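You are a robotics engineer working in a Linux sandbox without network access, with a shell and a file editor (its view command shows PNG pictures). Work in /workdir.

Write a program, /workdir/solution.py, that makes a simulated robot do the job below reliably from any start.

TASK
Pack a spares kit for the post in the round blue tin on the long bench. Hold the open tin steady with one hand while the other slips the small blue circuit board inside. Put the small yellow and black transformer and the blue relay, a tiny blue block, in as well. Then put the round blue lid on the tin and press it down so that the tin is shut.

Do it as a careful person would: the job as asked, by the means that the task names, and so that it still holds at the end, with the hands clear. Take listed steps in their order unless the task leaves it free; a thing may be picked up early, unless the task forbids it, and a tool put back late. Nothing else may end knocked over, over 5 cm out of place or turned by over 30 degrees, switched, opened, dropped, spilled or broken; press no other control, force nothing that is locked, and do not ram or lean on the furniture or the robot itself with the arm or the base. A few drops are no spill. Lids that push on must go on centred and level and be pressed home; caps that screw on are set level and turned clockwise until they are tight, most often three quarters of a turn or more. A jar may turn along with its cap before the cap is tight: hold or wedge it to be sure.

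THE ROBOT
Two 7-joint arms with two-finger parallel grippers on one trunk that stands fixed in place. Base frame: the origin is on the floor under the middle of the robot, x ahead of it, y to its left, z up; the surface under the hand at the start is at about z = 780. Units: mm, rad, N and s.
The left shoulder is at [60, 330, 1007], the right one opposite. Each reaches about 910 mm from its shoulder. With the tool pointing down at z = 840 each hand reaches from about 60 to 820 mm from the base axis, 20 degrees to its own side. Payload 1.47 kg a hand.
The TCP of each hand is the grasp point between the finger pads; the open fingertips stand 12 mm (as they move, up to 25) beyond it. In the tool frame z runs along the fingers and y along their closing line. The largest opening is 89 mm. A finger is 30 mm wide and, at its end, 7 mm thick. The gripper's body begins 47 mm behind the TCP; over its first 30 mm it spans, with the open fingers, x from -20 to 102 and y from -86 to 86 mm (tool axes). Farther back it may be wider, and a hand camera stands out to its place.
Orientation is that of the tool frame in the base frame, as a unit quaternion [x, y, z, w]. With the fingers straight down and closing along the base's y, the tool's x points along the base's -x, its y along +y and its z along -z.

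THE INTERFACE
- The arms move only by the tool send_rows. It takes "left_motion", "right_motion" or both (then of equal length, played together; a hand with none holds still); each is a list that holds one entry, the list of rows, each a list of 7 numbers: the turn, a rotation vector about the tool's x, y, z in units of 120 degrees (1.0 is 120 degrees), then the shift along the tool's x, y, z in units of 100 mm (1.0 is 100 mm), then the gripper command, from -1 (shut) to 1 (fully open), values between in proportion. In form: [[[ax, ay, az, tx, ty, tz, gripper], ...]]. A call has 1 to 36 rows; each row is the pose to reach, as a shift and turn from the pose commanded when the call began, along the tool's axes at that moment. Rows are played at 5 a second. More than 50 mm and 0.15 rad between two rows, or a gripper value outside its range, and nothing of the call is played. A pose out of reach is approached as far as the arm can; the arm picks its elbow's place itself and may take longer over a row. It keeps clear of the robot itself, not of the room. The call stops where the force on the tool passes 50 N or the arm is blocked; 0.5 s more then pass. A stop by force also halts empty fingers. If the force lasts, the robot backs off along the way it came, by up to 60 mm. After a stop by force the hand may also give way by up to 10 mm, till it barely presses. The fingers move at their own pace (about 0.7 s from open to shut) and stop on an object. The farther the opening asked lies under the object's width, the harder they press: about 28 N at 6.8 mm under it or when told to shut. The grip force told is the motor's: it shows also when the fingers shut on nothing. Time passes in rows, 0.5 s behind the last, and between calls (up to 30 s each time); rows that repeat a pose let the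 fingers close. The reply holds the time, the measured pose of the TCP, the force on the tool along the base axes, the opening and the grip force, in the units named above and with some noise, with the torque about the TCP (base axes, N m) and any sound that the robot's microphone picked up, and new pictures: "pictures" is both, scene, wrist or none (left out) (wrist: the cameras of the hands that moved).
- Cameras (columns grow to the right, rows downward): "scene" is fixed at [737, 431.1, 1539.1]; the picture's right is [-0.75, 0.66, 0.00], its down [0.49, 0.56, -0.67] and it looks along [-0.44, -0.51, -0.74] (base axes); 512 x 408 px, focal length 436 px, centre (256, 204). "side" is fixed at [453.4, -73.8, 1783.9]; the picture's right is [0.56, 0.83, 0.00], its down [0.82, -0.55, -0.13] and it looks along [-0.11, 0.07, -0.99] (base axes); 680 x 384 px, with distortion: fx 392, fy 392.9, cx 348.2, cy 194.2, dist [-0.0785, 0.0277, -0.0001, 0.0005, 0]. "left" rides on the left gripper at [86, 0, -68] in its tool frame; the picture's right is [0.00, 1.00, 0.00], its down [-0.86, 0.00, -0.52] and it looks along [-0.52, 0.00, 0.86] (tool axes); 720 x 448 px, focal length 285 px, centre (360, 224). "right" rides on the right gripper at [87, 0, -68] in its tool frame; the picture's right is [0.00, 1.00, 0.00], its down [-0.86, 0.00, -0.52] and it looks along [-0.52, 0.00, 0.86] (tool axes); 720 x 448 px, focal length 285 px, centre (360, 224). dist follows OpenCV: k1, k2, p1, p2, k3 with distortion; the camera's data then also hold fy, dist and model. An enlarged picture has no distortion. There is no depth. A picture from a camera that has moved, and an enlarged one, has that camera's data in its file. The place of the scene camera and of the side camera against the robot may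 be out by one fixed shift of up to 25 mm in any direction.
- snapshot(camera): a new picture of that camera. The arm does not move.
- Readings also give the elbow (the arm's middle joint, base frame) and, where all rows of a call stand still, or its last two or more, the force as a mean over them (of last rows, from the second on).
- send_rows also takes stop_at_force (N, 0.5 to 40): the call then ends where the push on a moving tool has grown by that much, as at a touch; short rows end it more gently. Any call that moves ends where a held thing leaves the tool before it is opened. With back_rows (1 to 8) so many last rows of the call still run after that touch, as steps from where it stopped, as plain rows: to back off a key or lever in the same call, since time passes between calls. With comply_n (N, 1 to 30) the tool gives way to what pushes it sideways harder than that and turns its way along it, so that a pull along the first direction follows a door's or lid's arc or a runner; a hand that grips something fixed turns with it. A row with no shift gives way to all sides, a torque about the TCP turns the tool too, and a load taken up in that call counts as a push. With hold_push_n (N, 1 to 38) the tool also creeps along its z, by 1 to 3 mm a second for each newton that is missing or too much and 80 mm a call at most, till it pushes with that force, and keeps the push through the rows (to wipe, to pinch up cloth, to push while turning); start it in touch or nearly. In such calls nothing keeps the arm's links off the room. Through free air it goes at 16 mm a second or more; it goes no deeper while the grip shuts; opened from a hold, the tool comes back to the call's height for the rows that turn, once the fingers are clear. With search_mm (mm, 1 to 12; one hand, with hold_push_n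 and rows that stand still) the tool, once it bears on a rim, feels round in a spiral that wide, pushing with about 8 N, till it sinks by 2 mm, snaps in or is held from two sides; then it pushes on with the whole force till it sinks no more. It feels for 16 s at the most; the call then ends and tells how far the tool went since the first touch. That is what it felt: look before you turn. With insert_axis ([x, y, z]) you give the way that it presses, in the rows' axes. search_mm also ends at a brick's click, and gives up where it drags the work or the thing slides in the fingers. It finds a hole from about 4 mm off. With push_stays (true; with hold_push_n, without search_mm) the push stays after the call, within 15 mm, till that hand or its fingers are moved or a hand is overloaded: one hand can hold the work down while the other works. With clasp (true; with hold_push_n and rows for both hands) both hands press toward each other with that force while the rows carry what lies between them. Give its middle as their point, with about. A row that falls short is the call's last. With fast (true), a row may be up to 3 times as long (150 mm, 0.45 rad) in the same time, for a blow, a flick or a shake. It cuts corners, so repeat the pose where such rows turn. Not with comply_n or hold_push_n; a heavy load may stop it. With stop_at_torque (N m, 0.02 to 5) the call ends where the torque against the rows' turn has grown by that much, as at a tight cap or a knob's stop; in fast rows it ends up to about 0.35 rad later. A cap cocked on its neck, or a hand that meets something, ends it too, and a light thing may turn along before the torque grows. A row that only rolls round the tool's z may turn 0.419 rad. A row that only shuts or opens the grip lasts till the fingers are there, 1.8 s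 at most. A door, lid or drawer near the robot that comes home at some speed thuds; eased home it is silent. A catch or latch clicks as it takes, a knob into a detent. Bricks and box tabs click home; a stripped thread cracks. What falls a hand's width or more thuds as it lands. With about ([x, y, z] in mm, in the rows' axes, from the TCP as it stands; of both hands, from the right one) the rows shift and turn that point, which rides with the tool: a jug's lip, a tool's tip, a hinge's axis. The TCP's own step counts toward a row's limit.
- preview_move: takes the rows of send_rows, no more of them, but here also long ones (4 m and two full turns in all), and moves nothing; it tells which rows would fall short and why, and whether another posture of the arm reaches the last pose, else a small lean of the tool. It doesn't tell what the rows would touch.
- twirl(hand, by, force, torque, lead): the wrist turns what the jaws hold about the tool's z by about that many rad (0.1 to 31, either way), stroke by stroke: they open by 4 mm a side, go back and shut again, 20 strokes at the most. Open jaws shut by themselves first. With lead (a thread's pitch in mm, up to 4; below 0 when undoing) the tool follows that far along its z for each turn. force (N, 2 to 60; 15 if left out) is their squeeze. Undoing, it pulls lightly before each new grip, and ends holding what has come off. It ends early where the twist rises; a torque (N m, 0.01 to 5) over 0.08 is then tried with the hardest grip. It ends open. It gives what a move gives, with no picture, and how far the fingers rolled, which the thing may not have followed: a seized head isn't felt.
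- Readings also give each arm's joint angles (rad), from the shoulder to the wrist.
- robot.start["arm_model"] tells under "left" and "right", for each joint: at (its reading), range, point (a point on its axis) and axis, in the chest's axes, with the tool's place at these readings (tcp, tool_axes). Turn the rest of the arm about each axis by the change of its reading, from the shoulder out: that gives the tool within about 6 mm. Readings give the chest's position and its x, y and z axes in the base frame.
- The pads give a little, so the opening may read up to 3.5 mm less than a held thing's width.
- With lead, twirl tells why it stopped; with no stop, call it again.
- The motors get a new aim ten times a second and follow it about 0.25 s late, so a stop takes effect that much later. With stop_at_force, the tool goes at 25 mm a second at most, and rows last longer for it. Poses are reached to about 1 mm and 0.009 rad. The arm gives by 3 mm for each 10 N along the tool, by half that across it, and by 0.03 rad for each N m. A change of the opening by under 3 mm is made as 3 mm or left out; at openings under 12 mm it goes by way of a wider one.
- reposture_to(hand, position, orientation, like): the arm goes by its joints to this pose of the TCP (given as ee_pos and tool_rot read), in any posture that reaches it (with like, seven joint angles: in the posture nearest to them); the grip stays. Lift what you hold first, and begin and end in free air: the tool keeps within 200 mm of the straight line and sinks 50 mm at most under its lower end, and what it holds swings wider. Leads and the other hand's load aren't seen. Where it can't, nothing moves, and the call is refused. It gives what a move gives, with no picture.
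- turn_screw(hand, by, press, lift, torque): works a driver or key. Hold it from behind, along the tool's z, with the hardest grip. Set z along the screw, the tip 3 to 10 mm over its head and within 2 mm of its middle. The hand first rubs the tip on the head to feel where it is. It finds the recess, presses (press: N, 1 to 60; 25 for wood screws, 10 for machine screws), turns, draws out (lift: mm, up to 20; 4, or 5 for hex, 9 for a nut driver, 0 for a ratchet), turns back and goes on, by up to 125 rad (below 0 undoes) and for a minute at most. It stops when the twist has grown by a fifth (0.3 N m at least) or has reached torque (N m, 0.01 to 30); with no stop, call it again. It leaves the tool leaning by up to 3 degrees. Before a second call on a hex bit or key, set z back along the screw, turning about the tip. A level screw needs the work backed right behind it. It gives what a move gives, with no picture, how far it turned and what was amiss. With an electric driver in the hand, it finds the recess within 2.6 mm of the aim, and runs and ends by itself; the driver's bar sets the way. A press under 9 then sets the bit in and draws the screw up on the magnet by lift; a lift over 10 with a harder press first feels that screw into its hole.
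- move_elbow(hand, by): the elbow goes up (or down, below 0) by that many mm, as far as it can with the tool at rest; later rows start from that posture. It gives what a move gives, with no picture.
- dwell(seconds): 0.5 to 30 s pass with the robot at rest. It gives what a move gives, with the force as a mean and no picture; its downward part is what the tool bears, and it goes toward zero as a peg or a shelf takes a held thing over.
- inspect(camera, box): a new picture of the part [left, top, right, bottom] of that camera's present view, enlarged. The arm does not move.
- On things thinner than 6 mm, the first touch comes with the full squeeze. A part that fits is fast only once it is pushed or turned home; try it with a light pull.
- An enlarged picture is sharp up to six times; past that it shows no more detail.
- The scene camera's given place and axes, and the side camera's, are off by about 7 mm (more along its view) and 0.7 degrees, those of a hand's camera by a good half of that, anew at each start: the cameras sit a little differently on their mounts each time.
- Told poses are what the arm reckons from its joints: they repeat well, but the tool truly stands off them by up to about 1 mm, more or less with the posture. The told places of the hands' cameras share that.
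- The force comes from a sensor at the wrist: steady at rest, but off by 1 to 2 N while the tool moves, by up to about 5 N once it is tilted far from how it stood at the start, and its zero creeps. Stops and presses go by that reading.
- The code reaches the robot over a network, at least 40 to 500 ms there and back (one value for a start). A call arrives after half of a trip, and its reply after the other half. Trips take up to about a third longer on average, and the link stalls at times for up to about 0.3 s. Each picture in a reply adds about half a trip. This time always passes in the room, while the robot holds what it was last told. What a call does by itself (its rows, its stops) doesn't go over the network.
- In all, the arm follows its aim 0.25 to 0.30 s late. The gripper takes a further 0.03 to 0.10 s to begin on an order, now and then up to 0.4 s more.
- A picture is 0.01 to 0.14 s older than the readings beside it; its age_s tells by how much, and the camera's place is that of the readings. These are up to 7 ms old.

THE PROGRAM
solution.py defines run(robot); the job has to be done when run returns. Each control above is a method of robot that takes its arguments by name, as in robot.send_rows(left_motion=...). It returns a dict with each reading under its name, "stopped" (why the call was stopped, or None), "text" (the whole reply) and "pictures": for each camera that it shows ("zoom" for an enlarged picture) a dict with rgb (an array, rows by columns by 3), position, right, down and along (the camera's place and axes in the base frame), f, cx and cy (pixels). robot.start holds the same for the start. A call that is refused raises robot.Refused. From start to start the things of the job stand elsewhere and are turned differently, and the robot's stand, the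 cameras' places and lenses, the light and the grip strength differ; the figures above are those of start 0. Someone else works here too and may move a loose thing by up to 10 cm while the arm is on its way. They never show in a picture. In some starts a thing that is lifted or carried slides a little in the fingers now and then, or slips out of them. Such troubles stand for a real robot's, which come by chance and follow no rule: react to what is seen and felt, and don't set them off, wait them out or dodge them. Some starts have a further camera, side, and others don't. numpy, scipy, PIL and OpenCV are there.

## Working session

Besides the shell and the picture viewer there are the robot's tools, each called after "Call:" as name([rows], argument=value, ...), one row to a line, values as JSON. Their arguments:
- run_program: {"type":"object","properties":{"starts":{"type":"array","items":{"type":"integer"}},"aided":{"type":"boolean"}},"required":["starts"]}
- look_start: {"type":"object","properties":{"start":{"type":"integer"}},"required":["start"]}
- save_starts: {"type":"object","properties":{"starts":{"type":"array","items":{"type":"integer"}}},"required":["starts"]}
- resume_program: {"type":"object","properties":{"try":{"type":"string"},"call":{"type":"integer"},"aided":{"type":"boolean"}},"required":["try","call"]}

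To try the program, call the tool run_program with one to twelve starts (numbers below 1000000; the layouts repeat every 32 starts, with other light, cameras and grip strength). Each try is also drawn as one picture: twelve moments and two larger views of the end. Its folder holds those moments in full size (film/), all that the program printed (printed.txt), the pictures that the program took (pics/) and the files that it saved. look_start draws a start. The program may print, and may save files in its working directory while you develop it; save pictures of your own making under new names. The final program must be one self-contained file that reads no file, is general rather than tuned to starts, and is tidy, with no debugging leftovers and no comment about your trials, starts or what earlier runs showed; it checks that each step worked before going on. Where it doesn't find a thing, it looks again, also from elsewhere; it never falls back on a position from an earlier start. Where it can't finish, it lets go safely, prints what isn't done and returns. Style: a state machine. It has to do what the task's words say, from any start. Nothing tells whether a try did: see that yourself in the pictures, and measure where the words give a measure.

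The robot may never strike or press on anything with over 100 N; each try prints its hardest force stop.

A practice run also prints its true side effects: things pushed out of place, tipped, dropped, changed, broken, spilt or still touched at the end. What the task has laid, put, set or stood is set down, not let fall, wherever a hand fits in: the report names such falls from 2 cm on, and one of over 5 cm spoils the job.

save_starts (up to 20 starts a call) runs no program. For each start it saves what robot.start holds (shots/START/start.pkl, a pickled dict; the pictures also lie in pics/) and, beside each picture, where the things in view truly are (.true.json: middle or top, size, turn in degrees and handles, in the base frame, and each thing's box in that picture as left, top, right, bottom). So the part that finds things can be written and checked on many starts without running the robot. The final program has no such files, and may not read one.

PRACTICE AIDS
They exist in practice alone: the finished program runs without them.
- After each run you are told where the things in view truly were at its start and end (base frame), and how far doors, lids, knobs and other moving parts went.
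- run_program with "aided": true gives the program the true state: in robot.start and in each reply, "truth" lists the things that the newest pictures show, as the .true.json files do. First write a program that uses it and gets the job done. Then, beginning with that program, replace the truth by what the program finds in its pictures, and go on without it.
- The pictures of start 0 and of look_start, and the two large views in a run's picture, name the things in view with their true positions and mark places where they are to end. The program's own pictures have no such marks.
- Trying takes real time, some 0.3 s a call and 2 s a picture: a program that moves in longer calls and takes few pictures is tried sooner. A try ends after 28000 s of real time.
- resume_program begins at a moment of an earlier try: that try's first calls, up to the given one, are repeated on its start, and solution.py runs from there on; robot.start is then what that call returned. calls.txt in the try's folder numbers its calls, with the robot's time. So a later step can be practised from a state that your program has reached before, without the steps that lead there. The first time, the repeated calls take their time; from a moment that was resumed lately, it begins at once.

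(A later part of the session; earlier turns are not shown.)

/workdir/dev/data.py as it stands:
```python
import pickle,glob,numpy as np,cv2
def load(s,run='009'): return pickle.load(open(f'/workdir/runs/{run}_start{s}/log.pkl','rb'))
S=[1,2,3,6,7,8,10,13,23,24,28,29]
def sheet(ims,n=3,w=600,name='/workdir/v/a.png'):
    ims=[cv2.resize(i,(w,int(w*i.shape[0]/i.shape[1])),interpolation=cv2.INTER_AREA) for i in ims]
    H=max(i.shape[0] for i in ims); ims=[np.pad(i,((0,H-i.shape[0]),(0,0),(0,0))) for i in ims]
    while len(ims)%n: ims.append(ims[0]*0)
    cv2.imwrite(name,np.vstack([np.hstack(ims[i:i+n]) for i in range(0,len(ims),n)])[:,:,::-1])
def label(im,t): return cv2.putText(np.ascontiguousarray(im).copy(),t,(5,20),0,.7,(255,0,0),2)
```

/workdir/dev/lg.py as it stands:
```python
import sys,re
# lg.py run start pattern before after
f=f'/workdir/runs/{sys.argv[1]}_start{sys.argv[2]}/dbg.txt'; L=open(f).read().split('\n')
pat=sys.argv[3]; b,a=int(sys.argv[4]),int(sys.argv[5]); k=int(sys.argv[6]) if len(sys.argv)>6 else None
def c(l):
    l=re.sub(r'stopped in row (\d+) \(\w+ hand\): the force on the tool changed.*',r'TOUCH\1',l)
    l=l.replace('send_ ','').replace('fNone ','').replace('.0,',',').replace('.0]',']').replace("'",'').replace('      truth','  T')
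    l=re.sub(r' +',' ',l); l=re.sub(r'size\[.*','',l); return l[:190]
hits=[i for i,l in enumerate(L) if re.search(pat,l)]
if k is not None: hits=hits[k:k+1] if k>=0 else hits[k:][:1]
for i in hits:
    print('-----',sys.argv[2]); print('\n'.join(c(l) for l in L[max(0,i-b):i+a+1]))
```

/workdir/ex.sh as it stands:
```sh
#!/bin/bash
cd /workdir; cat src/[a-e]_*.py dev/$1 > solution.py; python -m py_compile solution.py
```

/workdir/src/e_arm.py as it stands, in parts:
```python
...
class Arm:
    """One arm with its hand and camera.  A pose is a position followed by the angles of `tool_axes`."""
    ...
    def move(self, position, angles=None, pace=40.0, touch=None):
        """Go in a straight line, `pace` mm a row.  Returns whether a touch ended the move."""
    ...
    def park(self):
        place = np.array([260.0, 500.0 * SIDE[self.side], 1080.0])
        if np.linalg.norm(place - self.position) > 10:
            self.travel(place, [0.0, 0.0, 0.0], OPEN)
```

Call:
run_program(starts=[8,9,10,11,12,13,14,15,16,17,18,19], aided=true)

```text
start 8: the program ran to its end; ended at 438 s after 216 calls; force stops 0; side effects: none; picture: runs/017_start8/film.png
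truly, at the start (base frame, mm): timing board middle [668.0, 33.0, 786.0], turned 120.0 degrees; biscuit tin middle [481.0, -78.0, 822.0], turned 4.0 degrees; transformer middle [559.0, 92.0, 795.0], turned -141.0 degrees; relay middle [682.0, -137.0, 790.0], turned -47.0 degrees; lid middle [450.0, 250.0, 797.0], turned 180.0 degrees; yellow pot middle [450.0, -240.0, 830.0], turned 180.0 degrees
truly, at the end (base frame, mm): timing board middle [472.0, -47.0, 790.0], turned -132.0 degrees; biscuit tin middle [472.0, -82.0, 822.0], turned 9.0 degrees; transformer middle [500.0, -114.0, 799.0], turned -49.0 degrees; relay middle [444.0, -116.0, 794.0], turned 51.0 degrees; yellow pot middle [450.0, -240.0, 830.0], turned 180.0 degrees; timing board middle [480.0, -710.0, 806.0], turned -85.0 degrees; lid middle [441.0, 248.0, 797.0], turned 180.0 degrees; power board middle [590.0, -530.0, 813.0], turned -87.0 degrees
shift_part (board): it slipped out of the fingers
place_part (board): it slipped out of the fingers
place_part (board): it slipped out of the fingers
fit_lid (lid): it slipped out of the fingers
fit_lid (lid): it slipped out of the fingers
fit_lid (lid): it slipped out of the fingers
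Not done: the tin is not shut.

start 9: the program ran to its end; ended at 267 s after 150 calls; force stops 0; side effects: none; picture: runs/017_start9/film.png
truly, at the start (base frame, mm): timing board middle [622.0, 91.0, 786.0], turned 46.0 degrees; biscuit tin middle [353.0, -37.0, 822.0], turned 10.0 degrees; transformer middle [642.0, -115.0, 795.0], turned 53.0 degrees; relay middle [578.0, -202.0, 790.0], turned 139.0 degrees; yellow pot middle [400.0, -240.0, 830.0], turned 180.0 degrees; lid middle [400.0, 250.0, 797.0], turned 180.0 degrees
truly, at the end (base frame, mm): timing board middle [458.0, -11.0, 790.0], turned 76.0 degrees; biscuit tin middle [450.0, -39.0, 822.0], turned 12.0 degrees; transformer middle [438.0, -88.0, 799.0], turned 77.0 degrees; relay middle [396.0, -36.0, 794.0], turned 176.0 degrees; timing board middle [430.0, -710.0, 806.0], turned -85.0 degrees; yellow pot middle [400.0, -240.0, 830.0], turned 180.0 degrees; power board middle [540.0, -530.0, 813.0], turned -87.0 degrees
calibrate (left camera): the views of the tin disagree
The kit is packed and the tin is shut.

start 10: the program ran to its end; ended at 313 s after 140 calls; force stops 0; side effects: none; picture: runs/017_start10/film.png
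truly, at the start (base frame, mm): timing board middle [548.0, 128.0, 786.0], turned -87.0 degrees; biscuit tin middle [420.0, -113.0, 822.0], turned -85.0 degrees; transformer middle [638.0, 114.0, 795.0], turned 134.0 degrees; relay middle [554.0, -236.0, 790.0], turned 63.0 degrees; yellow pot middle [400.0, -290.0, 830.0], turned 180.0 degrees; lid middle [400.0, 200.0, 797.0], turned 180.0 degrees
truly, at the end (base frame, mm): timing board middle [437.0, -85.0, 790.0], turned 69.0 degrees; biscuit tin middle [423.0, -114.0, 822.0], turned -87.0 degrees; transformer middle [636.0, 110.0, 795.0], turned 134.0 degrees; relay middle [554.0, -236.0, 790.0], turned 63.0 degrees; lid middle [400.0, 200.0, 797.0], turned 180.0 degrees; yellow pot middle [400.0, -290.0, 830.0], turned 180.0 degrees; power board middle [540.0, -580.0, 813.0], turned -87.0 degrees; timing board middle [430.0, -760.0, 806.0], turned -85.0 degrees
place_part (transformer): the left arm was stopped: stopped in row 3 (left hand): the arm was blocked (forearm on something outside); the commanded pose is now the measured one
pick_part (transformer): a finger met something on the way down
pick_part (transformer): a finger met something on the way down
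pick_part (transformer): the left arm was stopped: stopped in row 15 (left hand): the arm was blocked (forearm on something outside); the commanded pose is now the measured one
pick_part (transformer): a finger met something on the way down
recover (transformer): the left arm was stopped: stopped in row 3 (left hand): the arm was blocked (forearm on something outside); the commanded pose is now the measured one
finish (transformer): the left arm was stopped: stopped in row 2 (left hand): the arm was blocked; the commanded pose is now the measured one
finish (transformer): the left arm was stopped: stopped in row 2 (left hand): the arm was blocked; the commanded pose is now the measured one
Not done: the transformer is not in the tin; the relay is not in the tin; the tin is not shut.

start 11: the program ran to its end; ended at 353 s after 151 calls; force stops 3, the hardest at 114 N; side effects: none; picture: runs/017_start11/film.png
truly, at the start (base frame, mm): timing board middle [604.0, -41.0, 786.0], turned -142.0 degrees; biscuit tin middle [377.0, -146.0, 822.0], turned -112.0 degrees; transformer middle [643.0, 93.0, 795.0], turned 90.0 degrees; relay middle [574.0, -165.0, 790.0], turned 124.0 degrees; yellow pot middle [400.0, -340.0, 830.0], turned 180.0 degrees; lid middle [400.0, 150.0, 797.0], turned 180.0 degrees
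truly, at the end (base frame, mm): timing board middle [395.0, -124.0, 790.0], turned -116.0 degrees; biscuit tin middle [383.0, -151.0, 822.0], turned -116.0 degrees; transformer middle [669.0, 146.0, 795.0], turned 121.0 degrees; relay middle [574.0, -165.0, 790.0], turned 124.0 degrees; yellow pot middle [400.0, -340.0, 830.0], turned 180.0 degrees; power board middle [540.0, -630.0, 813.0], turned -87.0 degrees; timing board middle [430.0, -810.0, 806.0], turned -85.0 degrees
place_part (board): it slipped out of the fingers
place_part (transformer): it slipped out of the fingers
pick_part (transformer): the left arm was stopped: stopped in row 9 (left hand): the force on the tool passed its limit at 114 N (the readings are from after the stop); the commanded pose is now the measured one
pick_part (transformer): the fingers did not close on it
pick_part (transformer): the left arm was stopped: stopped in row 9 (left hand): the force on the tool passed its limit at 50 N (the readings are from after the stop); the commanded pose is now the measured one
pick_part (transformer): the left arm was stopped: stopped in row 9 (left hand): the force on the tool passed its limit at 64 N (the readings are from after the stop); the commanded pose is now the measured one
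Not done: the transformer is not in the tin; the relay is not in the tin; the tin is not shut.

start 12: the program ran to its end; ended at 307 s after 167 calls; force stops 0; side effects: none; picture: runs/017_start12/film.png
truly, at the start (base frame, mm): timing board middle [627.0, -70.0, 786.0], turned -43.0 degrees; biscuit tin middle [344.0, -67.0, 822.0], turned -18.0 degrees; transformer middle [589.0, 79.0, 795.0], turned -54.0 degrees; relay middle [514.0, -59.0, 790.0], turned -13.0 degrees; yellow pot middle [400.0, -240.0, 830.0], turned 180.0 degrees; lid middle [400.0, 250.0, 797.0], turned 180.0 degrees
truly, at the end (base frame, mm): timing board middle [354.0, -41.0, 790.0], turned 75.0 degrees; biscuit tin middle [345.0, -71.0, 822.0], turned -16.0 degrees; transformer middle [332.0, -113.0, 799.0], turned 75.0 degrees; relay middle [298.0, -65.0, 794.0], turned -7.0 degrees; timing board middle [430.0, -710.0, 806.0], turned -85.0 degrees; yellow pot middle [400.0, -240.0, 830.0], turned 180.0 degrees; power board middle [540.0, -530.0, 813.0], turned -87.0 degrees
place_part (board): it slipped out of the fingers
The kit is packed and the tin is shut.

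start 13: the program ran to its end; ended at 353 s after 177 calls; force stops 0; side effects: none; picture: runs/017_start13/film.png
truly, at the start (base frame, mm): timing board middle [622.0, -203.0, 786.0], turned 10.0 degrees; biscuit tin middle [355.0, -46.0, 822.0], turned 149.0 degrees; transformer middle [545.0, 119.0, 795.0], turned 26.0 degrees; relay middle [556.0, -125.0, 790.0], turned 94.0 degrees; lid middle [400.0, 250.0, 797.0], turned 180.0 degrees; timing board middle [430.0, -710.0, 806.0], turned -85.0 degrees; power board middle [540.0, -530.0, 813.0], turned -87.0 degrees; television chassis middle [520.0, -710.0, 815.0], turned -90.0 degrees; main board middle [560.0, -750.0, 808.0], turned -94.0 degrees; television speaker middle [420.0, -910.0, 814.0], turned -100.0 degrees
truly, at the end (base frame, mm): timing board middle [365.0, -70.0, 790.0], turned -86.0 degrees; biscuit tin middle [366.0, -40.0, 822.0], turned 150.0 degrees; transformer middle [357.0, 14.0, 799.0], turned -81.0 degrees; relay middle [419.0, -26.0, 794.0], turned 14.0 degrees; yellow pot middle [400.0, -240.0, 830.0], turned 180.0 degrees; power board middle [540.0, -530.0, 813.0], turned -87.0 degrees
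fit_lid (lid): it slipped out of the fingers
fit_lid (lid): it did not go over the rim
The kit is packed and the tin is shut.

start 14: the program ran to its end; ended at 294 s after 155 calls; force stops 0; side effects: none; picture: runs/017_start14/film.png
truly, at the start (base frame, mm): timing board middle [554.0, -100.0, 786.0], turned 102.0 degrees; biscuit tin middle [359.0, -42.0, 822.0], turned 171.0 degrees; transformer middle [520.0, 73.0, 795.0], turned 109.0 degrees; relay middle [460.0, -219.0, 790.0], turned 6.0 degrees; yellow pot middle [350.0, -290.0, 830.0], turned 180.0 degrees; lid middle [350.0, 200.0, 797.0], turned 180.0 degrees
truly, at the end (base frame, mm): timing board middle [313.0, -68.0, 790.0], turned -101.0 degrees; biscuit tin middle [309.0, -97.0, 822.0], turned 171.0 degrees; transformer middle [301.0, -147.0, 799.0], turned -101.0 degrees; relay middle [364.0, -103.0, 794.0], turned -7.0 degrees; yellow pot middle [350.0, -290.0, 830.0], turned 180.0 degrees; power board middle [490.0, -580.0, 813.0], turned -87.0 degrees; timing board middle [380.0, -760.0, 806.0], turned -85.0 degrees
hold_tin (board): the tin's wall is not between the fingers
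The kit is packed and the tin is shut.

start 15: the program ran to its end; ended at 262 s after 137 calls; force stops 0; side effects: none; picture: runs/017_start15/film.png
truly, at the start (base frame, mm): timing board middle [626.0, -60.0, 786.0], turned 167.0 degrees; biscuit tin middle [376.0, -112.0, 822.0], turned 107.0 degrees; transformer middle [548.0, 41.0, 795.0], turned -21.0 degrees; relay middle [569.0, -266.0, 790.0], turned -120.0 degrees; yellow pot middle [400.0, -340.0, 830.0], turned 180.0 degrees; lid middle [400.0, 150.0, 797.0], turned 180.0 degrees
truly, at the end (base frame, mm): timing board middle [394.0, -85.0, 790.0], turned -114.0 degrees; biscuit tin middle [379.0, -112.0, 822.0], turned 108.0 degrees; transformer middle [357.0, -158.0, 799.0], turned 65.0 degrees; relay middle [328.0, -97.0, 794.0], turned 164.0 degrees; yellow pot middle [400.0, -340.0, 830.0], turned 180.0 degrees; power board middle [540.0, -630.0, 813.0], turned -87.0 degrees
The kit is packed and the tin is shut.

start 16: the program ran to its end; ended at 343 s after 168 calls; force stops 0; side effects: none; picture: runs/017_start16/film.png
truly, at the start (base frame, mm): timing board middle [553.0, -192.0, 786.0], turned -79.0 degrees; biscuit tin middle [305.0, -48.0, 822.0], turned 172.0 degrees; transformer middle [554.0, 36.0, 795.0], turned 104.0 degrees; relay middle [454.0, -76.0, 790.0], turned 78.0 degrees; yellow pot middle [350.0, -290.0, 830.0], turned 180.0 degrees; lid middle [350.0, 200.0, 797.0], turned 180.0 degrees
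truly, at the end (base frame, mm): timing board middle [321.0, -74.0, 790.0], turned 98.0 degrees; biscuit tin middle [320.0, -44.0, 822.0], turned 176.0 degrees; transformer middle [307.0, 6.0, 799.0], turned 103.0 degrees; relay middle [361.0, -18.0, 794.0], turned 119.0 degrees; yellow pot middle [350.0, -290.0, 830.0], turned 180.0 degrees; power board middle [490.0, -580.0, 813.0], turned -87.0 degrees; timing board middle [380.0, -760.0, 806.0], turned -85.0 degrees
fit_lid (lid): it did not go over the rim
The kit is packed and the tin is shut.

start 17: the program ran to its end; ended at 268 s after 140 calls; force stops 0; side effects: none; picture: runs/017_start17/film.png
truly, at the start (base frame, mm): timing board middle [628.0, -125.0, 786.0], turned 137.0 degrees; biscuit tin middle [354.0, -137.0, 822.0], turned 81.0 degrees; transformer middle [631.0, 20.0, 795.0], turned -19.0 degrees; relay middle [622.0, -286.0, 790.0], turned -139.0 degrees; lid middle [400.0, 150.0, 797.0], turned 180.0 degrees; yellow pot middle [400.0, -340.0, 830.0], turned 180.0 degrees
truly, at the end (base frame, mm): timing board middle [355.0, -162.0, 790.0], turned 83.0 degrees; biscuit tin middle [360.0, -134.0, 822.0], turned 81.0 degrees; transformer middle [366.0, -82.0, 799.0], turned -98.0 degrees; relay middle [410.0, -131.0, 794.0], turned -176.0 degrees; yellow pot middle [400.0, -340.0, 830.0], turned 180.0 degrees; power board middle [540.0, -630.0, 813.0], turned -87.0 degrees; lid middle [360.0, -134.0, 869.0], turned 180.0 degrees
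The kit is packed and the tin is shut.

start 18: the program ran to its end; ended at 400 s after 161 calls; force stops 0; side effects: none; picture: runs/017_start18/film.png
truly, at the start (base frame, mm): timing board middle [624.0, 101.0, 786.0], turned 69.0 degrees; biscuit tin middle [380.0, -30.0, 822.0], turned -180.0 degrees; transformer middle [533.0, 84.0, 795.0], turned 15.0 degrees; relay middle [519.0, -114.0, 790.0], turned 104.0 degrees; yellow pot middle [400.0, -240.0, 830.0], turned -180.0 degrees; lid middle [400.0, 250.0, 797.0], turned -180.0 degrees
truly, at the end (base frame, mm): timing board middle [394.0, -4.0, 790.0], turned -108.0 degrees; biscuit tin middle [384.0, -31.0, 822.0], turned 178.0 degrees; transformer middle [525.0, 146.0, 795.0], turned 9.0 degrees; relay middle [519.0, -114.0, 790.0], turned 104.0 degrees; timing board middle [430.0, -710.0, 806.0], turned -85.0 degrees; yellow pot middle [400.0, -240.0, 830.0], turned -180.0 degrees; power board middle [540.0, -530.0, 813.0], turned -87.0 degrees; lid middle [400.0, 250.0, 797.0], turned -180.0 degrees
pick_part (transformer): the fingers did not close on it
pick_part (transformer): the fingers did not close on it
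pick_part (transformer): the fingers did not close on it
pick_part (transformer): the fingers did not close on it
pick_part (transformer): the fingers did not close on it
pick_part (transformer): the fingers did not close on it
Not done: the transformer is not in the tin; the relay is not in the tin; the tin is not shut.

start 19: the program ran to its end; ended at 256 s after 134 calls; force stops 0; side effects: none; picture: runs/017_start19/film.png
truly, at the start (base frame, mm): timing board middle [678.0, 11.0, 786.0], turned 55.0 degrees; biscuit tin middle [475.0, -64.0, 822.0], turned -19.0 degrees; transformer middle [598.0, 190.0, 795.0], turned 86.0 degrees; relay middle [649.0, -92.0, 790.0], turned -40.0 degrees; yellow pot middle [450.0, -240.0, 830.0], turned 180.0 degrees; lid middle [450.0, 250.0, 797.0], turned 180.0 degrees
truly, at the end (base frame, mm): timing board middle [486.0, -35.0, 790.0], turned 76.0 degrees; biscuit tin middle [479.0, -62.0, 822.0], turned -19.0 degrees; transformer middle [469.0, -108.0, 799.0], turned -104.0 degrees; relay middle [434.0, -48.0, 794.0], turned -18.0 degrees; yellow pot middle [450.0, -240.0, 830.0], turned 180.0 degrees; timing board middle [480.0, -710.0, 806.0], turned -85.0 degrees; power board middle [590.0, -530.0, 813.0], turned -87.0 degrees
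The kit is packed and the tin is shut.
```

```bash
cd /workdir && python dev/lg.py 017 11 SETBACK 14 1 1 | grep -v "find_\|trace" ; python dev/lg.py 017 11 SETBACK 14 2 2; python dev/lg.py 017 18 SETBACK 16 1 0;  python dev/lg.py 017 10 SETBACK 22 3 0 | grep -v "find_\|trace"
```

```text
----- 11
 91 195.2 snaps l n0 p[647.9 86.4 919.5] a[-88.1 -0.2 -0.1] F[0.1 0.8 0.5] g88.8 
 T [(timing , [395, -124, 790], -116, 0), (biscuit, [383, -151, 822], -116, 0), (transfo, [643, 93, 795], 90, 0), (relay, [574, -165, 790], 124, 0), (lid, [400, 150, 797], 180, 0)]
 plan_grasp left [645.5 85.3 816.4] [272. 0. 0.] op54.0 w34.0 sc15.4 room99.0 awkFalse
 92 197.6 l n1 p[645.7 85.6 920.4] a[-88.1 -0.2 0. ] F[ 0. 0. -0.2] g54.1 
 93 202.5 l n20 f4.0 p[645.3 85. 821.3] a[-88.1 -0.2 0. ] F[-0.1 0. 0.4] g54.1 
 94 203.7 l n1 f4.0 p[645.4 85.1 816.3] a[-88.1 -0.2 0. ] F[ 0.2 -0.3 0.5] g54.1 
 95 203.7 snaps l n0 p[645.4 85.1 816.3] a[-88.1 -0.2 0. ] F[ 0.2 -0.3 0.5] g54.1 
 T [(timing , [395, -124, 790], -116, 0), (biscuit, [383, -151, 822], -116, 0), (transfo, [643, 93, 795], 90, 0), (relay, [574, -165, 790], 124, 0), (lid, [400, 150, 797], 180, 0)]
 96 206.2 l n3 p[645.4 85.1 816.5] a[-88.1 -0.2 0. ] F[ 0.5 -0.4 0.4] g33.9 
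== place_part transformer
 97 208.1 l n7 p[645. 85.6 896.8] a[-88.1 -0. -0.2] F[ 0. 0. -0.1] g0.0 stopped in row 5 (left hand): the held thing left the tool; the commanded pose is now the measured one
!! SETBACK it slipped out of the fingers
== recover transformer
----- 11
103 227.7 l n20 p[ 286.1 442.2 1086.5] a[-29.8 0.2 0.1] F[-0.4 0. 0.4] g88.8 
104 229.4 l n4 p[ 259.8 500. 1079.1] a[ 0.1 0.2 -0.1] F[-0.1 0. 0.5] g88.8 
105 233.1 r n10 p[ 387. -152. 969.2] a[28.8 0. 0.1] F[-0.4 0.2 -0.1] g88.8 
106 233.1 snaps r n0 p[ 387. -152. 969.2] a[28.8 0. 0.1] F[-0.4 0.2 -0.1] g88.8 
 T [(timing , [395, -124, 790], -116, 0), (biscuit, [383, -151, 822], -116, 0), (transfo, [642, 89, 795], 116, 0), (relay, [574, -165, 790], 124, 0), (lid, [400, 150, 797], 180, 0)]
 find_tin [ 381.8 -150.1] r97.7 s0.99
 find_part board [ 393.5 -123.1] yaw244 m0.81 s1.00 
== choose transformer
== plan_part transformer
 plan_grasp left [649.1 84.1 816.4] [298.5 0. 0. ] op54.0 w34.0 sc15.7 room99.0 awkFalse
 plan_grasp right [647.6 91.2 815.2] [388.5 12. 0. ] op62.0 w42.0 sc4.8 room97.6 awkTrue
== pick_part transformer
107 236.8 r n10 p[ 258.7 -501.5 1080.6] a[-0.3 0.1 0. ] F[-0.4 -0.6 0.2] g88.8 
108 239.4 l n15 p[ 441.8 313.4 1007.4] a[-22.3 3.5 1.3] F[-1.1 2.9 -0.1] g88.8 stopped in row 9 (left hand): the force on the tool passed its limit at 114 N (the readings are from after the 
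!! SETBACK the left arm was stopped: stopped in row 9 (left hand): the force on the tool passed its limit at 114 N (the readings are from after the stop); the commanded pose is now the measu
== recover transformer
109 242.5 l n7 p[ 266.8 504.2 1083.3] a[-1.9 -1.6 0.4] F[-0.3 0.1 0.6] g88.8 
----- 18
 66 143.2 snaps l n0 p[540.7 84.4 919.7] a[13.7 -0.3 0.2] F[0. 0.4 0.1] g88.7 
 T [(timing , [394, -4, 790], -108, 0), (biscuit, [384, -31, 822], 178, 0), (transfo, [533, 84, 795], 15, 0), (relay, [519, -114, 790], 104, 0), (lid, [400, 250, 797], -180, 0)]
 trace_lid [398. 249.4 780. ] [0. 0. 1.] 0.4444444444444444
 find_lid [398. 249.4] r101.0 s0.44
 find_part pot [ 407.6 -226.7] yaw18 m0.33 s0.27 
 find_part transformer [531.9 82.8] yaw15 m0.83 s1.00 
 find_part relay [ 519.7 -118.1] yaw102 m0.85 s1.00 
 plan_grasp left [538.7 84.6 816.4] [15. 0. 0.] op54.0 w34.0 sc15.6 room56.5 awkFalse
 67 145.8 l n1 p[538.2 84.9 919.7] a[14.9 -0. -0.2] F[-0.1 0.3 0.1] g54.1 
 68 150.7 l n20 f4.0 p[538.5 84.9 820.8] a[14.9 -0. -0.2] F[-0.1 0.2 0.1] g54.1 
 69 151.9 l n1 f4.0 p[538.5 85. 816. ] a[14.9 -0.1 -0.2] F[0.1 0.1 0.2] g54.1 
 70 151.9 snaps l n0 p[538.5 85. 816. ] a[14.9 -0.1 -0.2] F[0.1 0.1 0.2] g54.1 
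 T [(timing , [394, -4, 790], -108, 0), (biscuit, [384, -31, 822], 178, 0), (transfo, [526, 147, 795], 6, 0), (relay, [519, -114, 790], 104, 0), (lid, [400, 250, 797], -180, 0)]
 find_part relay [ 519. -119.8] yaw100 m0.71 s0.83 
 71 154.4 l n3 p[538.5 85.1 816.3] a[15.1 -0.1 -0.1] F[-0.3 0.1 0.2] g22.8 
 72 156.3 l n3 p[538.5 85.1 816.3] a[15.1 -0.1 -0.1] F[-0.2 0.1 0. ] g54.1 
!! SETBACK the fingers did not close on it
== recover transformer
----- 10
== choose board
== plan_part transformer
 plan_grasp left [641. 108.1 816.4] [315. 0. 0.] op54.0 w34.0 sc15.8 room99.0 awkFalse
 plan_grasp right [637.5 114.5 815.2] [405. 12. 0.] op62.0 w42.0 sc4.8 room93.8 awkTrue
== pick_part transformer
 64 126.4 l n8 p[640.8 107.4 920.9] a[-45.3 0.1 0. ] F[0.9 0.1 0. ] g88.8 
 65 126.4 snaps l n0 p[640.8 107.4 920.9] a[-45.3 0.1 0. ] F[0.9 0.1 0. ] g88.8 
 T [(timing , [437, -85, 790], 69, 0), (biscuit, [423, -114, 822], -87, 0), (transfo, [638, 114, 795], 134, 0), (relay, [554, -236, 790], 63, 0), (lid, [400, 200, 797], 180, 0)]
 plan_grasp left [642.9 107.1 816.4] [314.5 0. 0. ] op54.0 w34.0 sc15.8 room99.0 awkFalse
 66 128.1 l n1 p[642.9 106.4 920.2] a[-45.2 0.1 0.1] F[ 0.4 0.5 -0.2] g54.0 
 67 132.9 l n20 f4.0 p[641.4 101.1 825.7] a[-45.9 0.3 0.2] F[0.4 0.5 0.2] g54.0 
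 68 134.1 l n1 f4.0 p[640.4 101.4 819.4] a[-46.3 0.1 0.3] F[0.5 0.8 0.3] g54.0 
 69 134.1 snaps l n0 p[640.4 101.4 819.4] a[-46.3 0.1 0.3] F[0.5 0.8 0.3] g54.0 
 T [(timing , [437, -85, 790], 69, 0), (biscuit, [423, -114, 822], -87, 0), (transfo, [638, 114, 795], 134, 0), (relay, [554, -236, 790], 63, 0), (lid, [400, 200, 797], 180, 0)]
 70 136.4 l n3 p[641.2 102.8 819.2] a[-45.8 -0.1 0.3] F[0.4 0.2 1.2] g34.0 
== place_part transformer
 71 137.5 l n7 p[636.3 101.2 821.2] a[-46.3 -0.6 -0.3] F[ 0.4 0.6 -0.3] g34.0 stopped in row 3 (left hand): the arm was blocked (forearm on something outside); the commanded pose is now the 
!! SETBACK the left arm was stopped: stopped in row 3 (left hand): the arm was blocked (forearm on something outside); the commanded pose is now the measured one
== recover transformer
 72 139.7 l n7 p[637.3 103. 941.6] a[-46.1 -0.7 -0.4] F[ 0.4 0.3 -1. ] g34.0 
 73 140.8 l n1 p[644.2 108.3 940.5] a[-45.5 0. -0.1] F[ 0.2 0.8 -0.7] g34.0 
```

View /workdir/runs/017_start10/film.png

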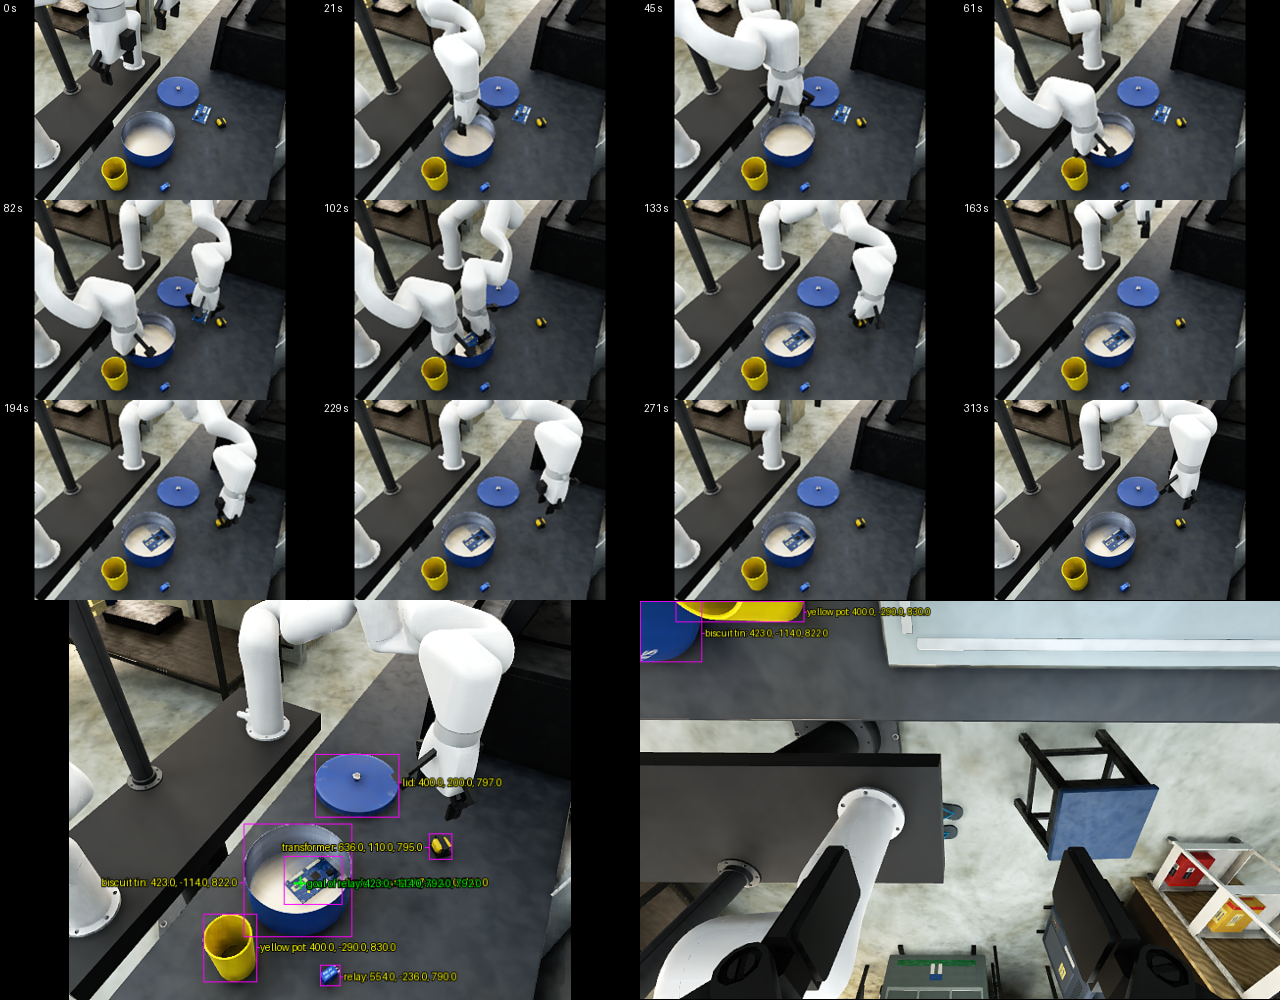

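```bash
cd /workdir && ls shots | head -40 | tr '\n' ' '; ls shots/10 shots/10/pics; python - <<'E'
import json,glob,collections
names=collections.defaultdict(list)
for f in sorted(glob.glob('/workdir/shots/*/pics/*.true.json')):
    s=int(f.split('/')[3]); d=json.load(open(f))
    things=d if isinstance(d,list) else d.get('things',d)
    for t in things: names[t['name']].append((s,t['centre'],t.get('size'),t.get('yaw')))
for n,v in names.items(): print(n,len(v),v[0])
E
python - <<'E'
import sys; sys.path.insert(0,'/workdir/dev')
from data import *
ims=[cv2.imread(f)[:,:,::-1] for f in [sorted(glob.glob('/workdir/runs/017_start10/film/*'))[i] for i in (6,9)]+sorted(glob.glob('/workdir/shots/10/pics/*side.png'))+sorted(glob.glob('/workdir/shots/11/pics/*s[ci]*.png'))]
L=load(10,'017'); ims+=[l['pic']['rgb'] for l in L if l['cam']=='left' and abs(l['st']['left_ee_pos'][2]-1080)<5][:1]+[l['pic']['rgb'] for l in L if l['n']==65]
sheet(ims,3,560)
E
```

```text
0 1 10 11 12 13 14 15 16 17 18 19 2 20 21 22 23 24 25 26 27 28 29 3 30 31 32 33 34 35 36 37 38 39 4 5 6 7 8 9 shots/10:
pics
start.pkl

shots/10/pics:
000_left.json
000_left.png
000_left.true.json
000_right.json
000_right.png
000_right.true.json
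000_scene.json
000_scene.png
000_scene.true.json
000_side.json
000_side.png
000_side.true.json
timing board 168 (0, [650.0, 22.0, 786.0], [100.0, 60.0, 12.0], 148.0)
biscuit tin 160 (0, [357.0, -101.0, 822.0], [196.0, 196.0, 85.0], 85.0)
transformer 160 (0, [542.0, 3.0, 795.0], [42.0, 34.0, 30.0], -137.0)
relay 160 (0, [531.0, -249.0, 790.0], [33.0, 16.0, 20.0], -113.0)
yellow pot 156 (0, [400.0, -340.0, 830.0], [76.0, 74.0, 100.0], 180.0)
lid 160 (0, [400.0, 150.0, 797.0], [202.0, 202.0, 34.0], 180.0)
power board 16 (13, [540.0, -530.0, 813.0], [170.0, 120.0, 27.0], -87.0)
television chassis 8 (13, [520.0, -710.0, 815.0], [700.0, 400.0, 70.0], -90.0)
main board 8 (13, [560.0, -750.0, 808.0], [150.0, 100.0, 17.0], -94.0)
television speaker 8 (13, [420.0, -910.0, 814.0], [110.0, 42.0, 28.0], -100.0)
```

View /workdir/v/a.png

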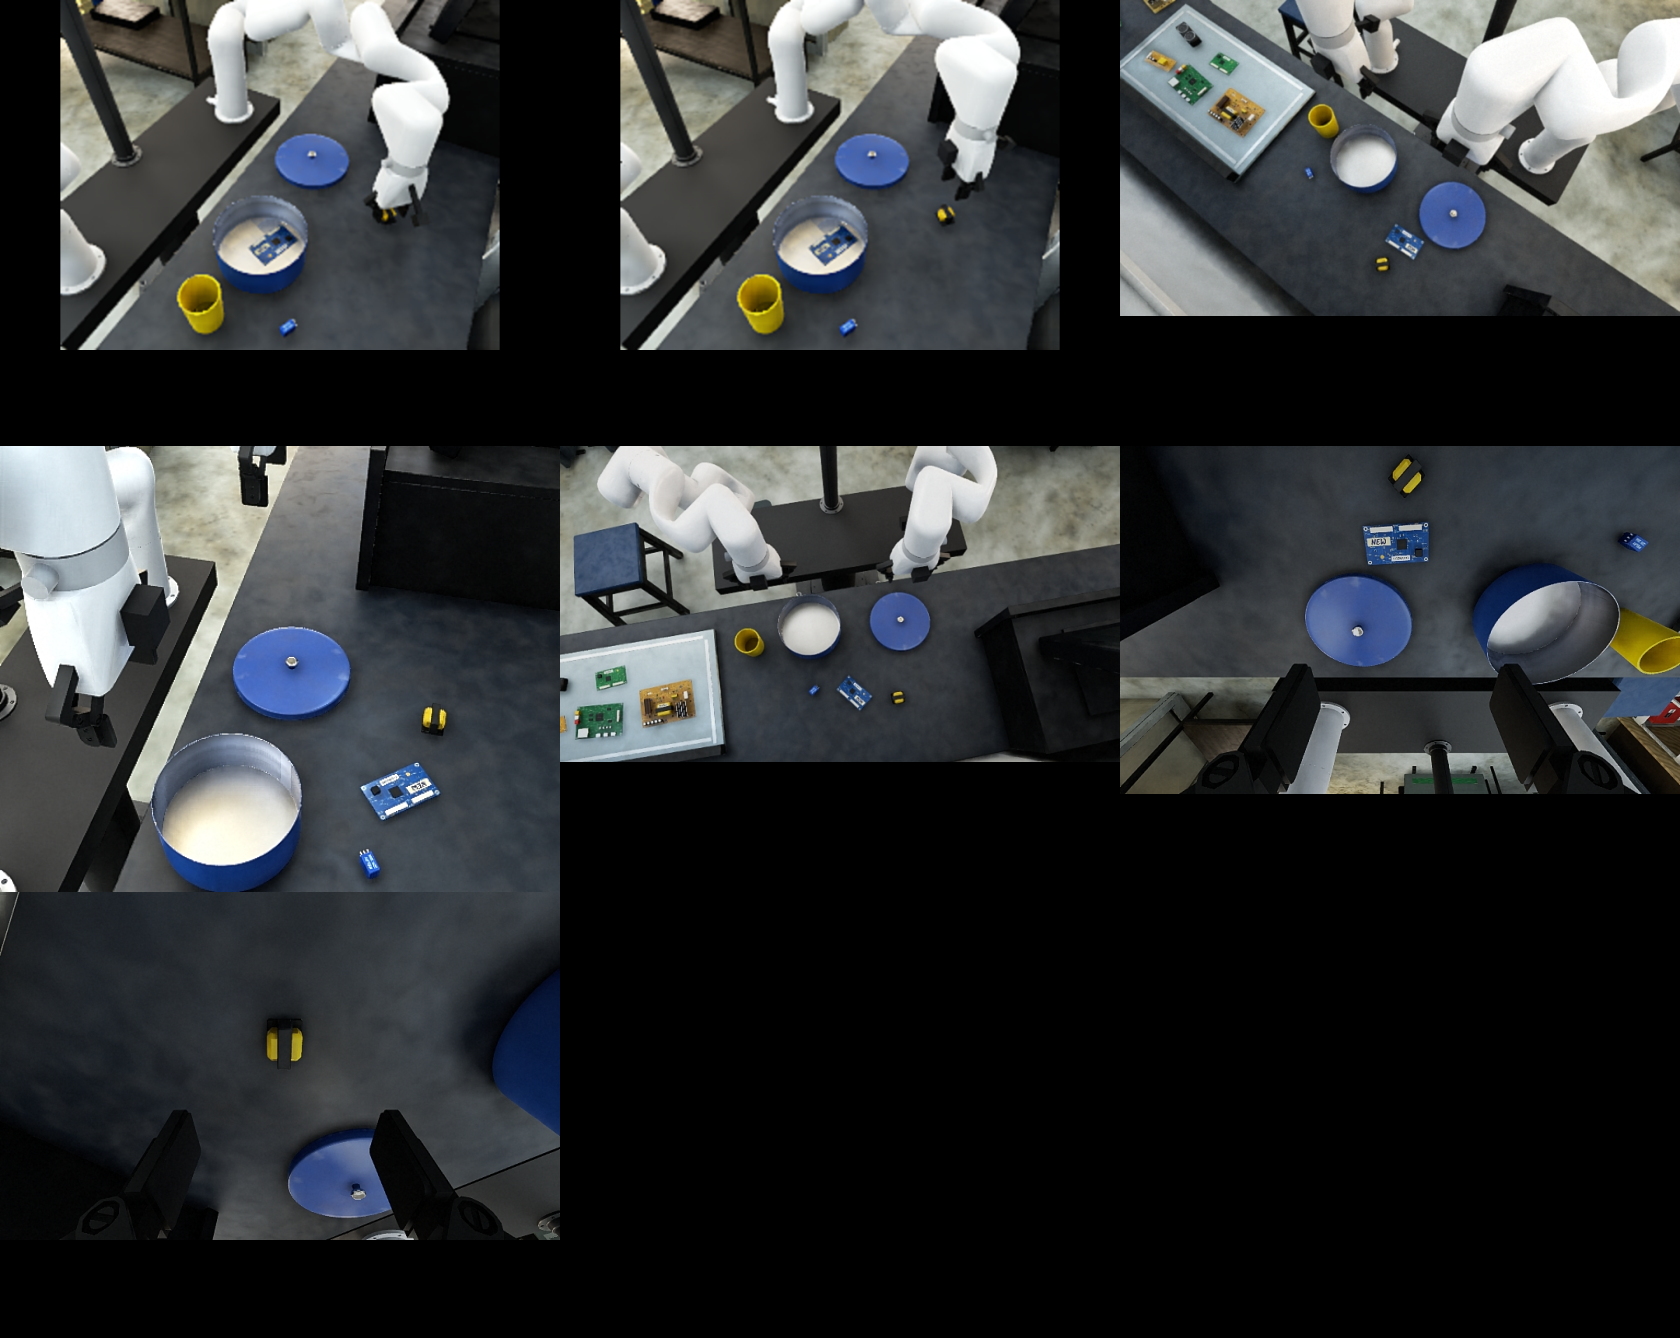

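```bash
cd /workdir && cat > dev/x4.py <<'E'

import pickle
def run(robot):
    a=Arm(robot,'left'); b=Arm(robot,'right'); b.park(); out=[]
    for p,an in (((400,0,1150),(-90,-35,0)),((560,0,1100),(-90,-35,0)),((400,100,1000),(-90,-45,0)),((450,150,1250),(-90,-10,0))):
        try: a.move(np.array(p,float),np.radians(an))
        except Setback as e: print(e)
        out.append(robot.snapshot(camera='left')['pictures']['left'])
    pickle.dump(out,open('pics.pkl','wb'))
E
./ex.sh x4.py
```

```text
(no output)
```

Call:
run_program(starts=[11], aided=true)

```text
start 11: the program ran to its end; ended at 20 s after 10 calls; force stops 0; side effects: none; picture: runs/018_start11/film.png
truly, at the start (base frame, mm): timing board middle [604.0, -41.0, 786.0], turned -142.0 degrees; biscuit tin middle [377.0, -146.0, 822.0], turned -112.0 degrees; transformer middle [643.0, 93.0, 795.0], turned 90.0 degrees; relay middle [574.0, -165.0, 790.0], turned 124.0 degrees; yellow pot middle [400.0, -340.0, 830.0], turned 180.0 degrees; lid middle [400.0, 150.0, 797.0], turned 180.0 degrees
truly, at the end (base frame, mm): timing board middle [604.0, -41.0, 786.0], turned -142.0 degrees; biscuit tin middle [377.0, -146.0, 822.0], turned -112.0 degrees; transformer middle [643.0, 93.0, 795.0], turned 90.0 degrees; relay middle [574.0, -165.0, 790.0], turned 124.0 degrees; yellow pot middle [400.0, -340.0, 830.0], turned 180.0 degrees; power board middle [540.0, -630.0, 813.0], turned -87.0 degrees
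the left arm fell short
```

```bash
cd /workdir && python - <<'E'
import sys; sys.path.insert(0,'/workdir/dev')
from data import *
P=pickle.load(open('/workdir/runs/018_start11/pics.pkl','rb'))
ims=[(255*(np.asarray(p['rgb'])/255.)**0.45).astype(np.uint8) for p in P]
sheet(ims,2,720)
E
```

```text
(no output)
```

View /workdir/v/a.png

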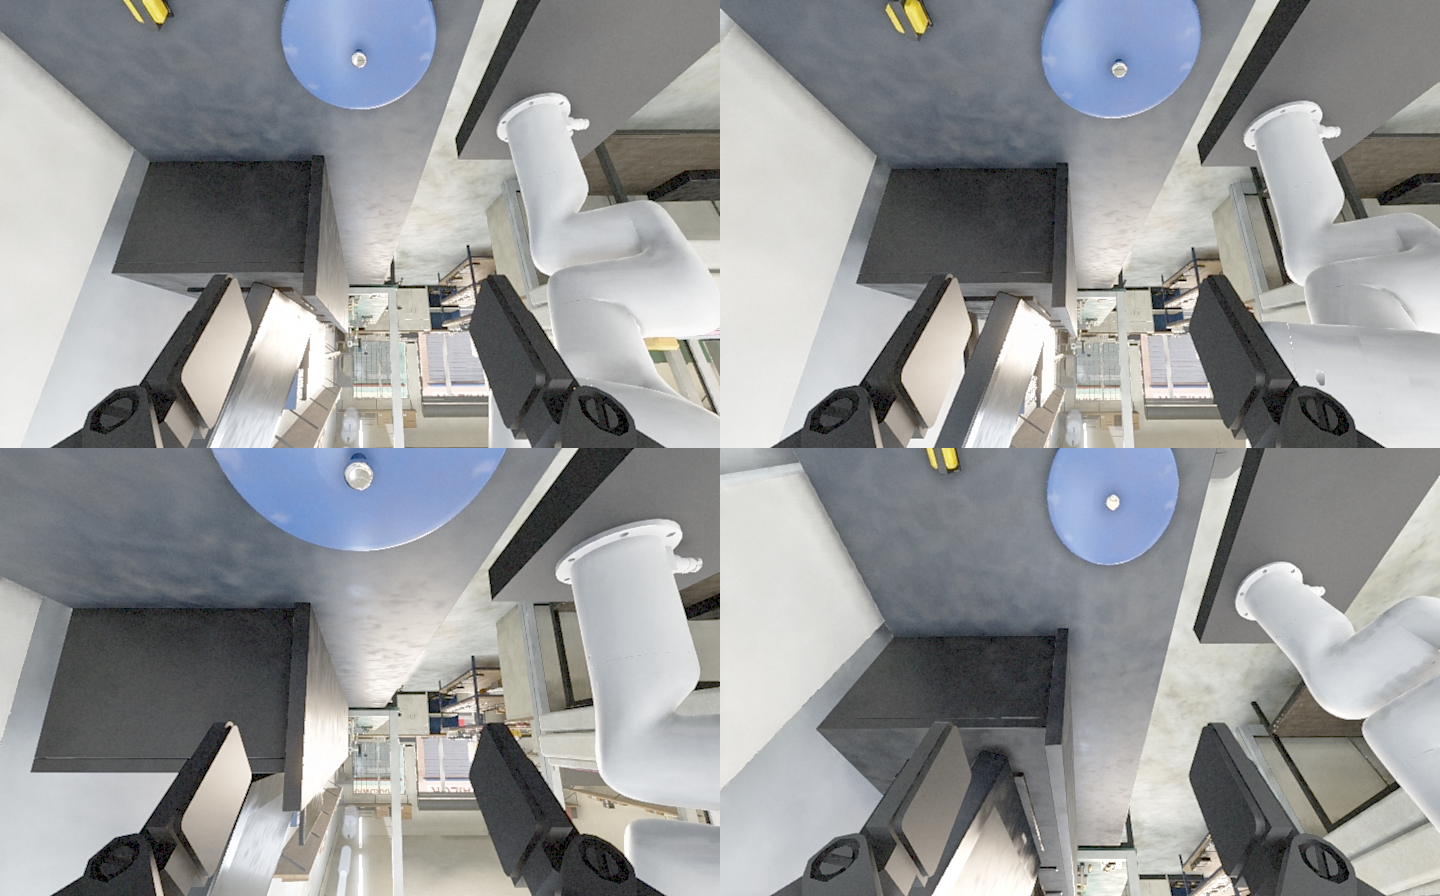

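```bash
cd /workdir && python - <<'E'
import pickle,numpy as np
np.set_printoptions(precision=0,suppress=True)
P=pickle.load(open('/workdir/runs/018_start11/pics.pkl','rb'))
def ray(i,u,v):
    p=P[i]; d=np.array(p['right'])*(u-p['cx'])/p['f']+np.array(p['down'])*(v-p['cy'])/p['f']+np.array(p['along']); return np.array(p['position']),d/np.linalg.norm(d)
def tri(*o):
    A=0;b=0
    for a in o:
        c,d=ray(*a); M=np.eye(3)-np.outer(d,d); A=A+M;b=b+M@c
    return np.linalg.solve(A,b)
print('bottom back',tri((0,150,161),(2,73,160),(3,173,189)))
print('bottom front',tri((0,323,156),(2,309,155),(3,348,181)))
print('top back',tri((0,113,272),(2,32,324),(3,97,281)))
print('top front',tri((0,315,297),(2,300,362),(3,342,296)))
print('monitor',tri((0,262,283),(3,270,305)), tri((0,255,283),(3,262,305)))
def pl(i,u,v,z=780):
    c,d=ray(i,u,v); return c+d*(z-c[2])/d[2]
print('wall foot',pl(0,0,30),pl(0,130,150),pl(3,85,20),pl(3,165,180))
print('front edge',pl(0,475,0),pl(0,420,170))
for u,v in ((215,445),(245,310)):
    c,d=ray(0,u,v); print([c+d*(y-c[1])/d[1] for y in (450,550)])
E
grep -h "TOUCH\|stopped in" runs/017_start1[01]/dbg.txt | grep -v "as much" | cut -c1-130; sed -n 1,3p runs/017_start11/calls.txt; ls runs/017_start11
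```

```text
bottom back [865. 410. 773.]
bottom front [479. 387. 776.]
top back [ 860.  411. 1024.]
top front [ 477.  389. 1070.]
monitor [ 602.  473. 1028.] [ 616.  473. 1028.]
wall foot [861. 123. 780.] [869. 361. 780.] [862. 102. 780.] [869. 382. 780.]
front edge [265.  89. 780.] [263. 432. 780.]
[array([ 632.,  450., 1292.]), array([ 673.,  550., 1317.])]
[array([ 618.,  450., 1085.]), array([ 656.,  550., 1072.])]
 71 137.5 send_ l n7 fNone p[636.3 101.2 821.2] a[-46.3  -0.6  -0.3] F[ 0.4  0.6 -0.3] g34.0  stopped in row 3 (left hand): the ar
!! SETBACK the left arm was stopped: stopped in row 3 (left hand): the arm was blocked (forearm on something outside); the command
121 267.6 send_ l n15 fNone p[590.9 164.8 940. ] a[-36.   -0.7   0.3] F[0.4 0.4 0. ] g88.8  stopped in row 15 (left hand): the arm
!! SETBACK the left arm was stopped: stopped in row 15 (left hand): the arm was blocked (forearm on something outside); the comman
138 310.6 send_ l n19 fNone p[617.6 112.1 927.2] a[-129.1   -0.    -0.1] F[0.1 0.4 0.1] g88.8  stopped in row 3 (left hand): the a
!! SETBACK the left arm was stopped: stopped in row 3 (left hand): the arm was blocked (forearm on something outside); the command
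139 311.7 send_ l n18 fNone p[608.8 110.  929.3] a[-128.     0.3    0. ] F[0.4 0.4 0.3] g88.8  stopped in row 2 (left hand): the a
!! SETBACK the left arm was stopped: stopped in row 2 (left hand): the arm was blocked; the commanded pose is now the measured one
140 312.8 send_ l n18 fNone p[600.9 108.1 928.6] a[-127.6    0.2   -0.1] F[-0.1  0.4  0.4] g88.8  stopped in row 2 (left hand): th
!! SETBACK the left arm was stopped: stopped in row 2 (left hand): the arm was blocked; the commanded pose is now the measured one
 46 93.1 send_ l n7 fNone p[606.1 -40.6 918.5] a[38.6 -0.1  0. ] F[ 0.2 -0.4  0.4] g0.0  stopped in row 7 (left hand): the held th
 97 208.1 send_ l n7 fNone p[645.   85.6 896.8] a[-88.1  -0.   -0.2] F[ 0.   0.  -0.1] g0.0  stopped in row 5 (left hand): the hel
108 239.4 send_ l n15 fNone p[ 441.8  313.4 1007.4] a[-22.3   3.5   1.3] F[-1.1  2.9 -0.1] g88.8  stopped in row 9 (left hand): th
!! SETBACK the left arm was stopped: stopped in row 9 (left hand): the force on the tool passed its limit at 114 N (the readings a
140 322.9 send_ l n15 fNone p[ 437.   338.6 1008.1] a[-21.9  -0.8  -0.2] F[-0.9 -0.6  0.5] g88.8  stopped in row 9 (left hand): th
!! SETBACK the left arm was stopped: stopped in row 9 (left hand): the force on the tool passed its limit at 50 N (the readings ar
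150 350.1 send_ l n15 fNone p[ 442.3  334.  1006.1] a[-18.5  -0.4   0.3] F[-0.6  0.2  0.5] g88.8  stopped in row 9 (left hand): th
!! SETBACK the left arm was stopped: stopped in row 9 (left hand): the force on the tool passed its limit at 64 N (the readings ar
1 0.2 s snapshot
2 1.1 s snapshot
3 6.5 s send_rows
calls.txt
dbg.txt
film
film.png
log.pkl
pics
printed.txt
solution.py
```

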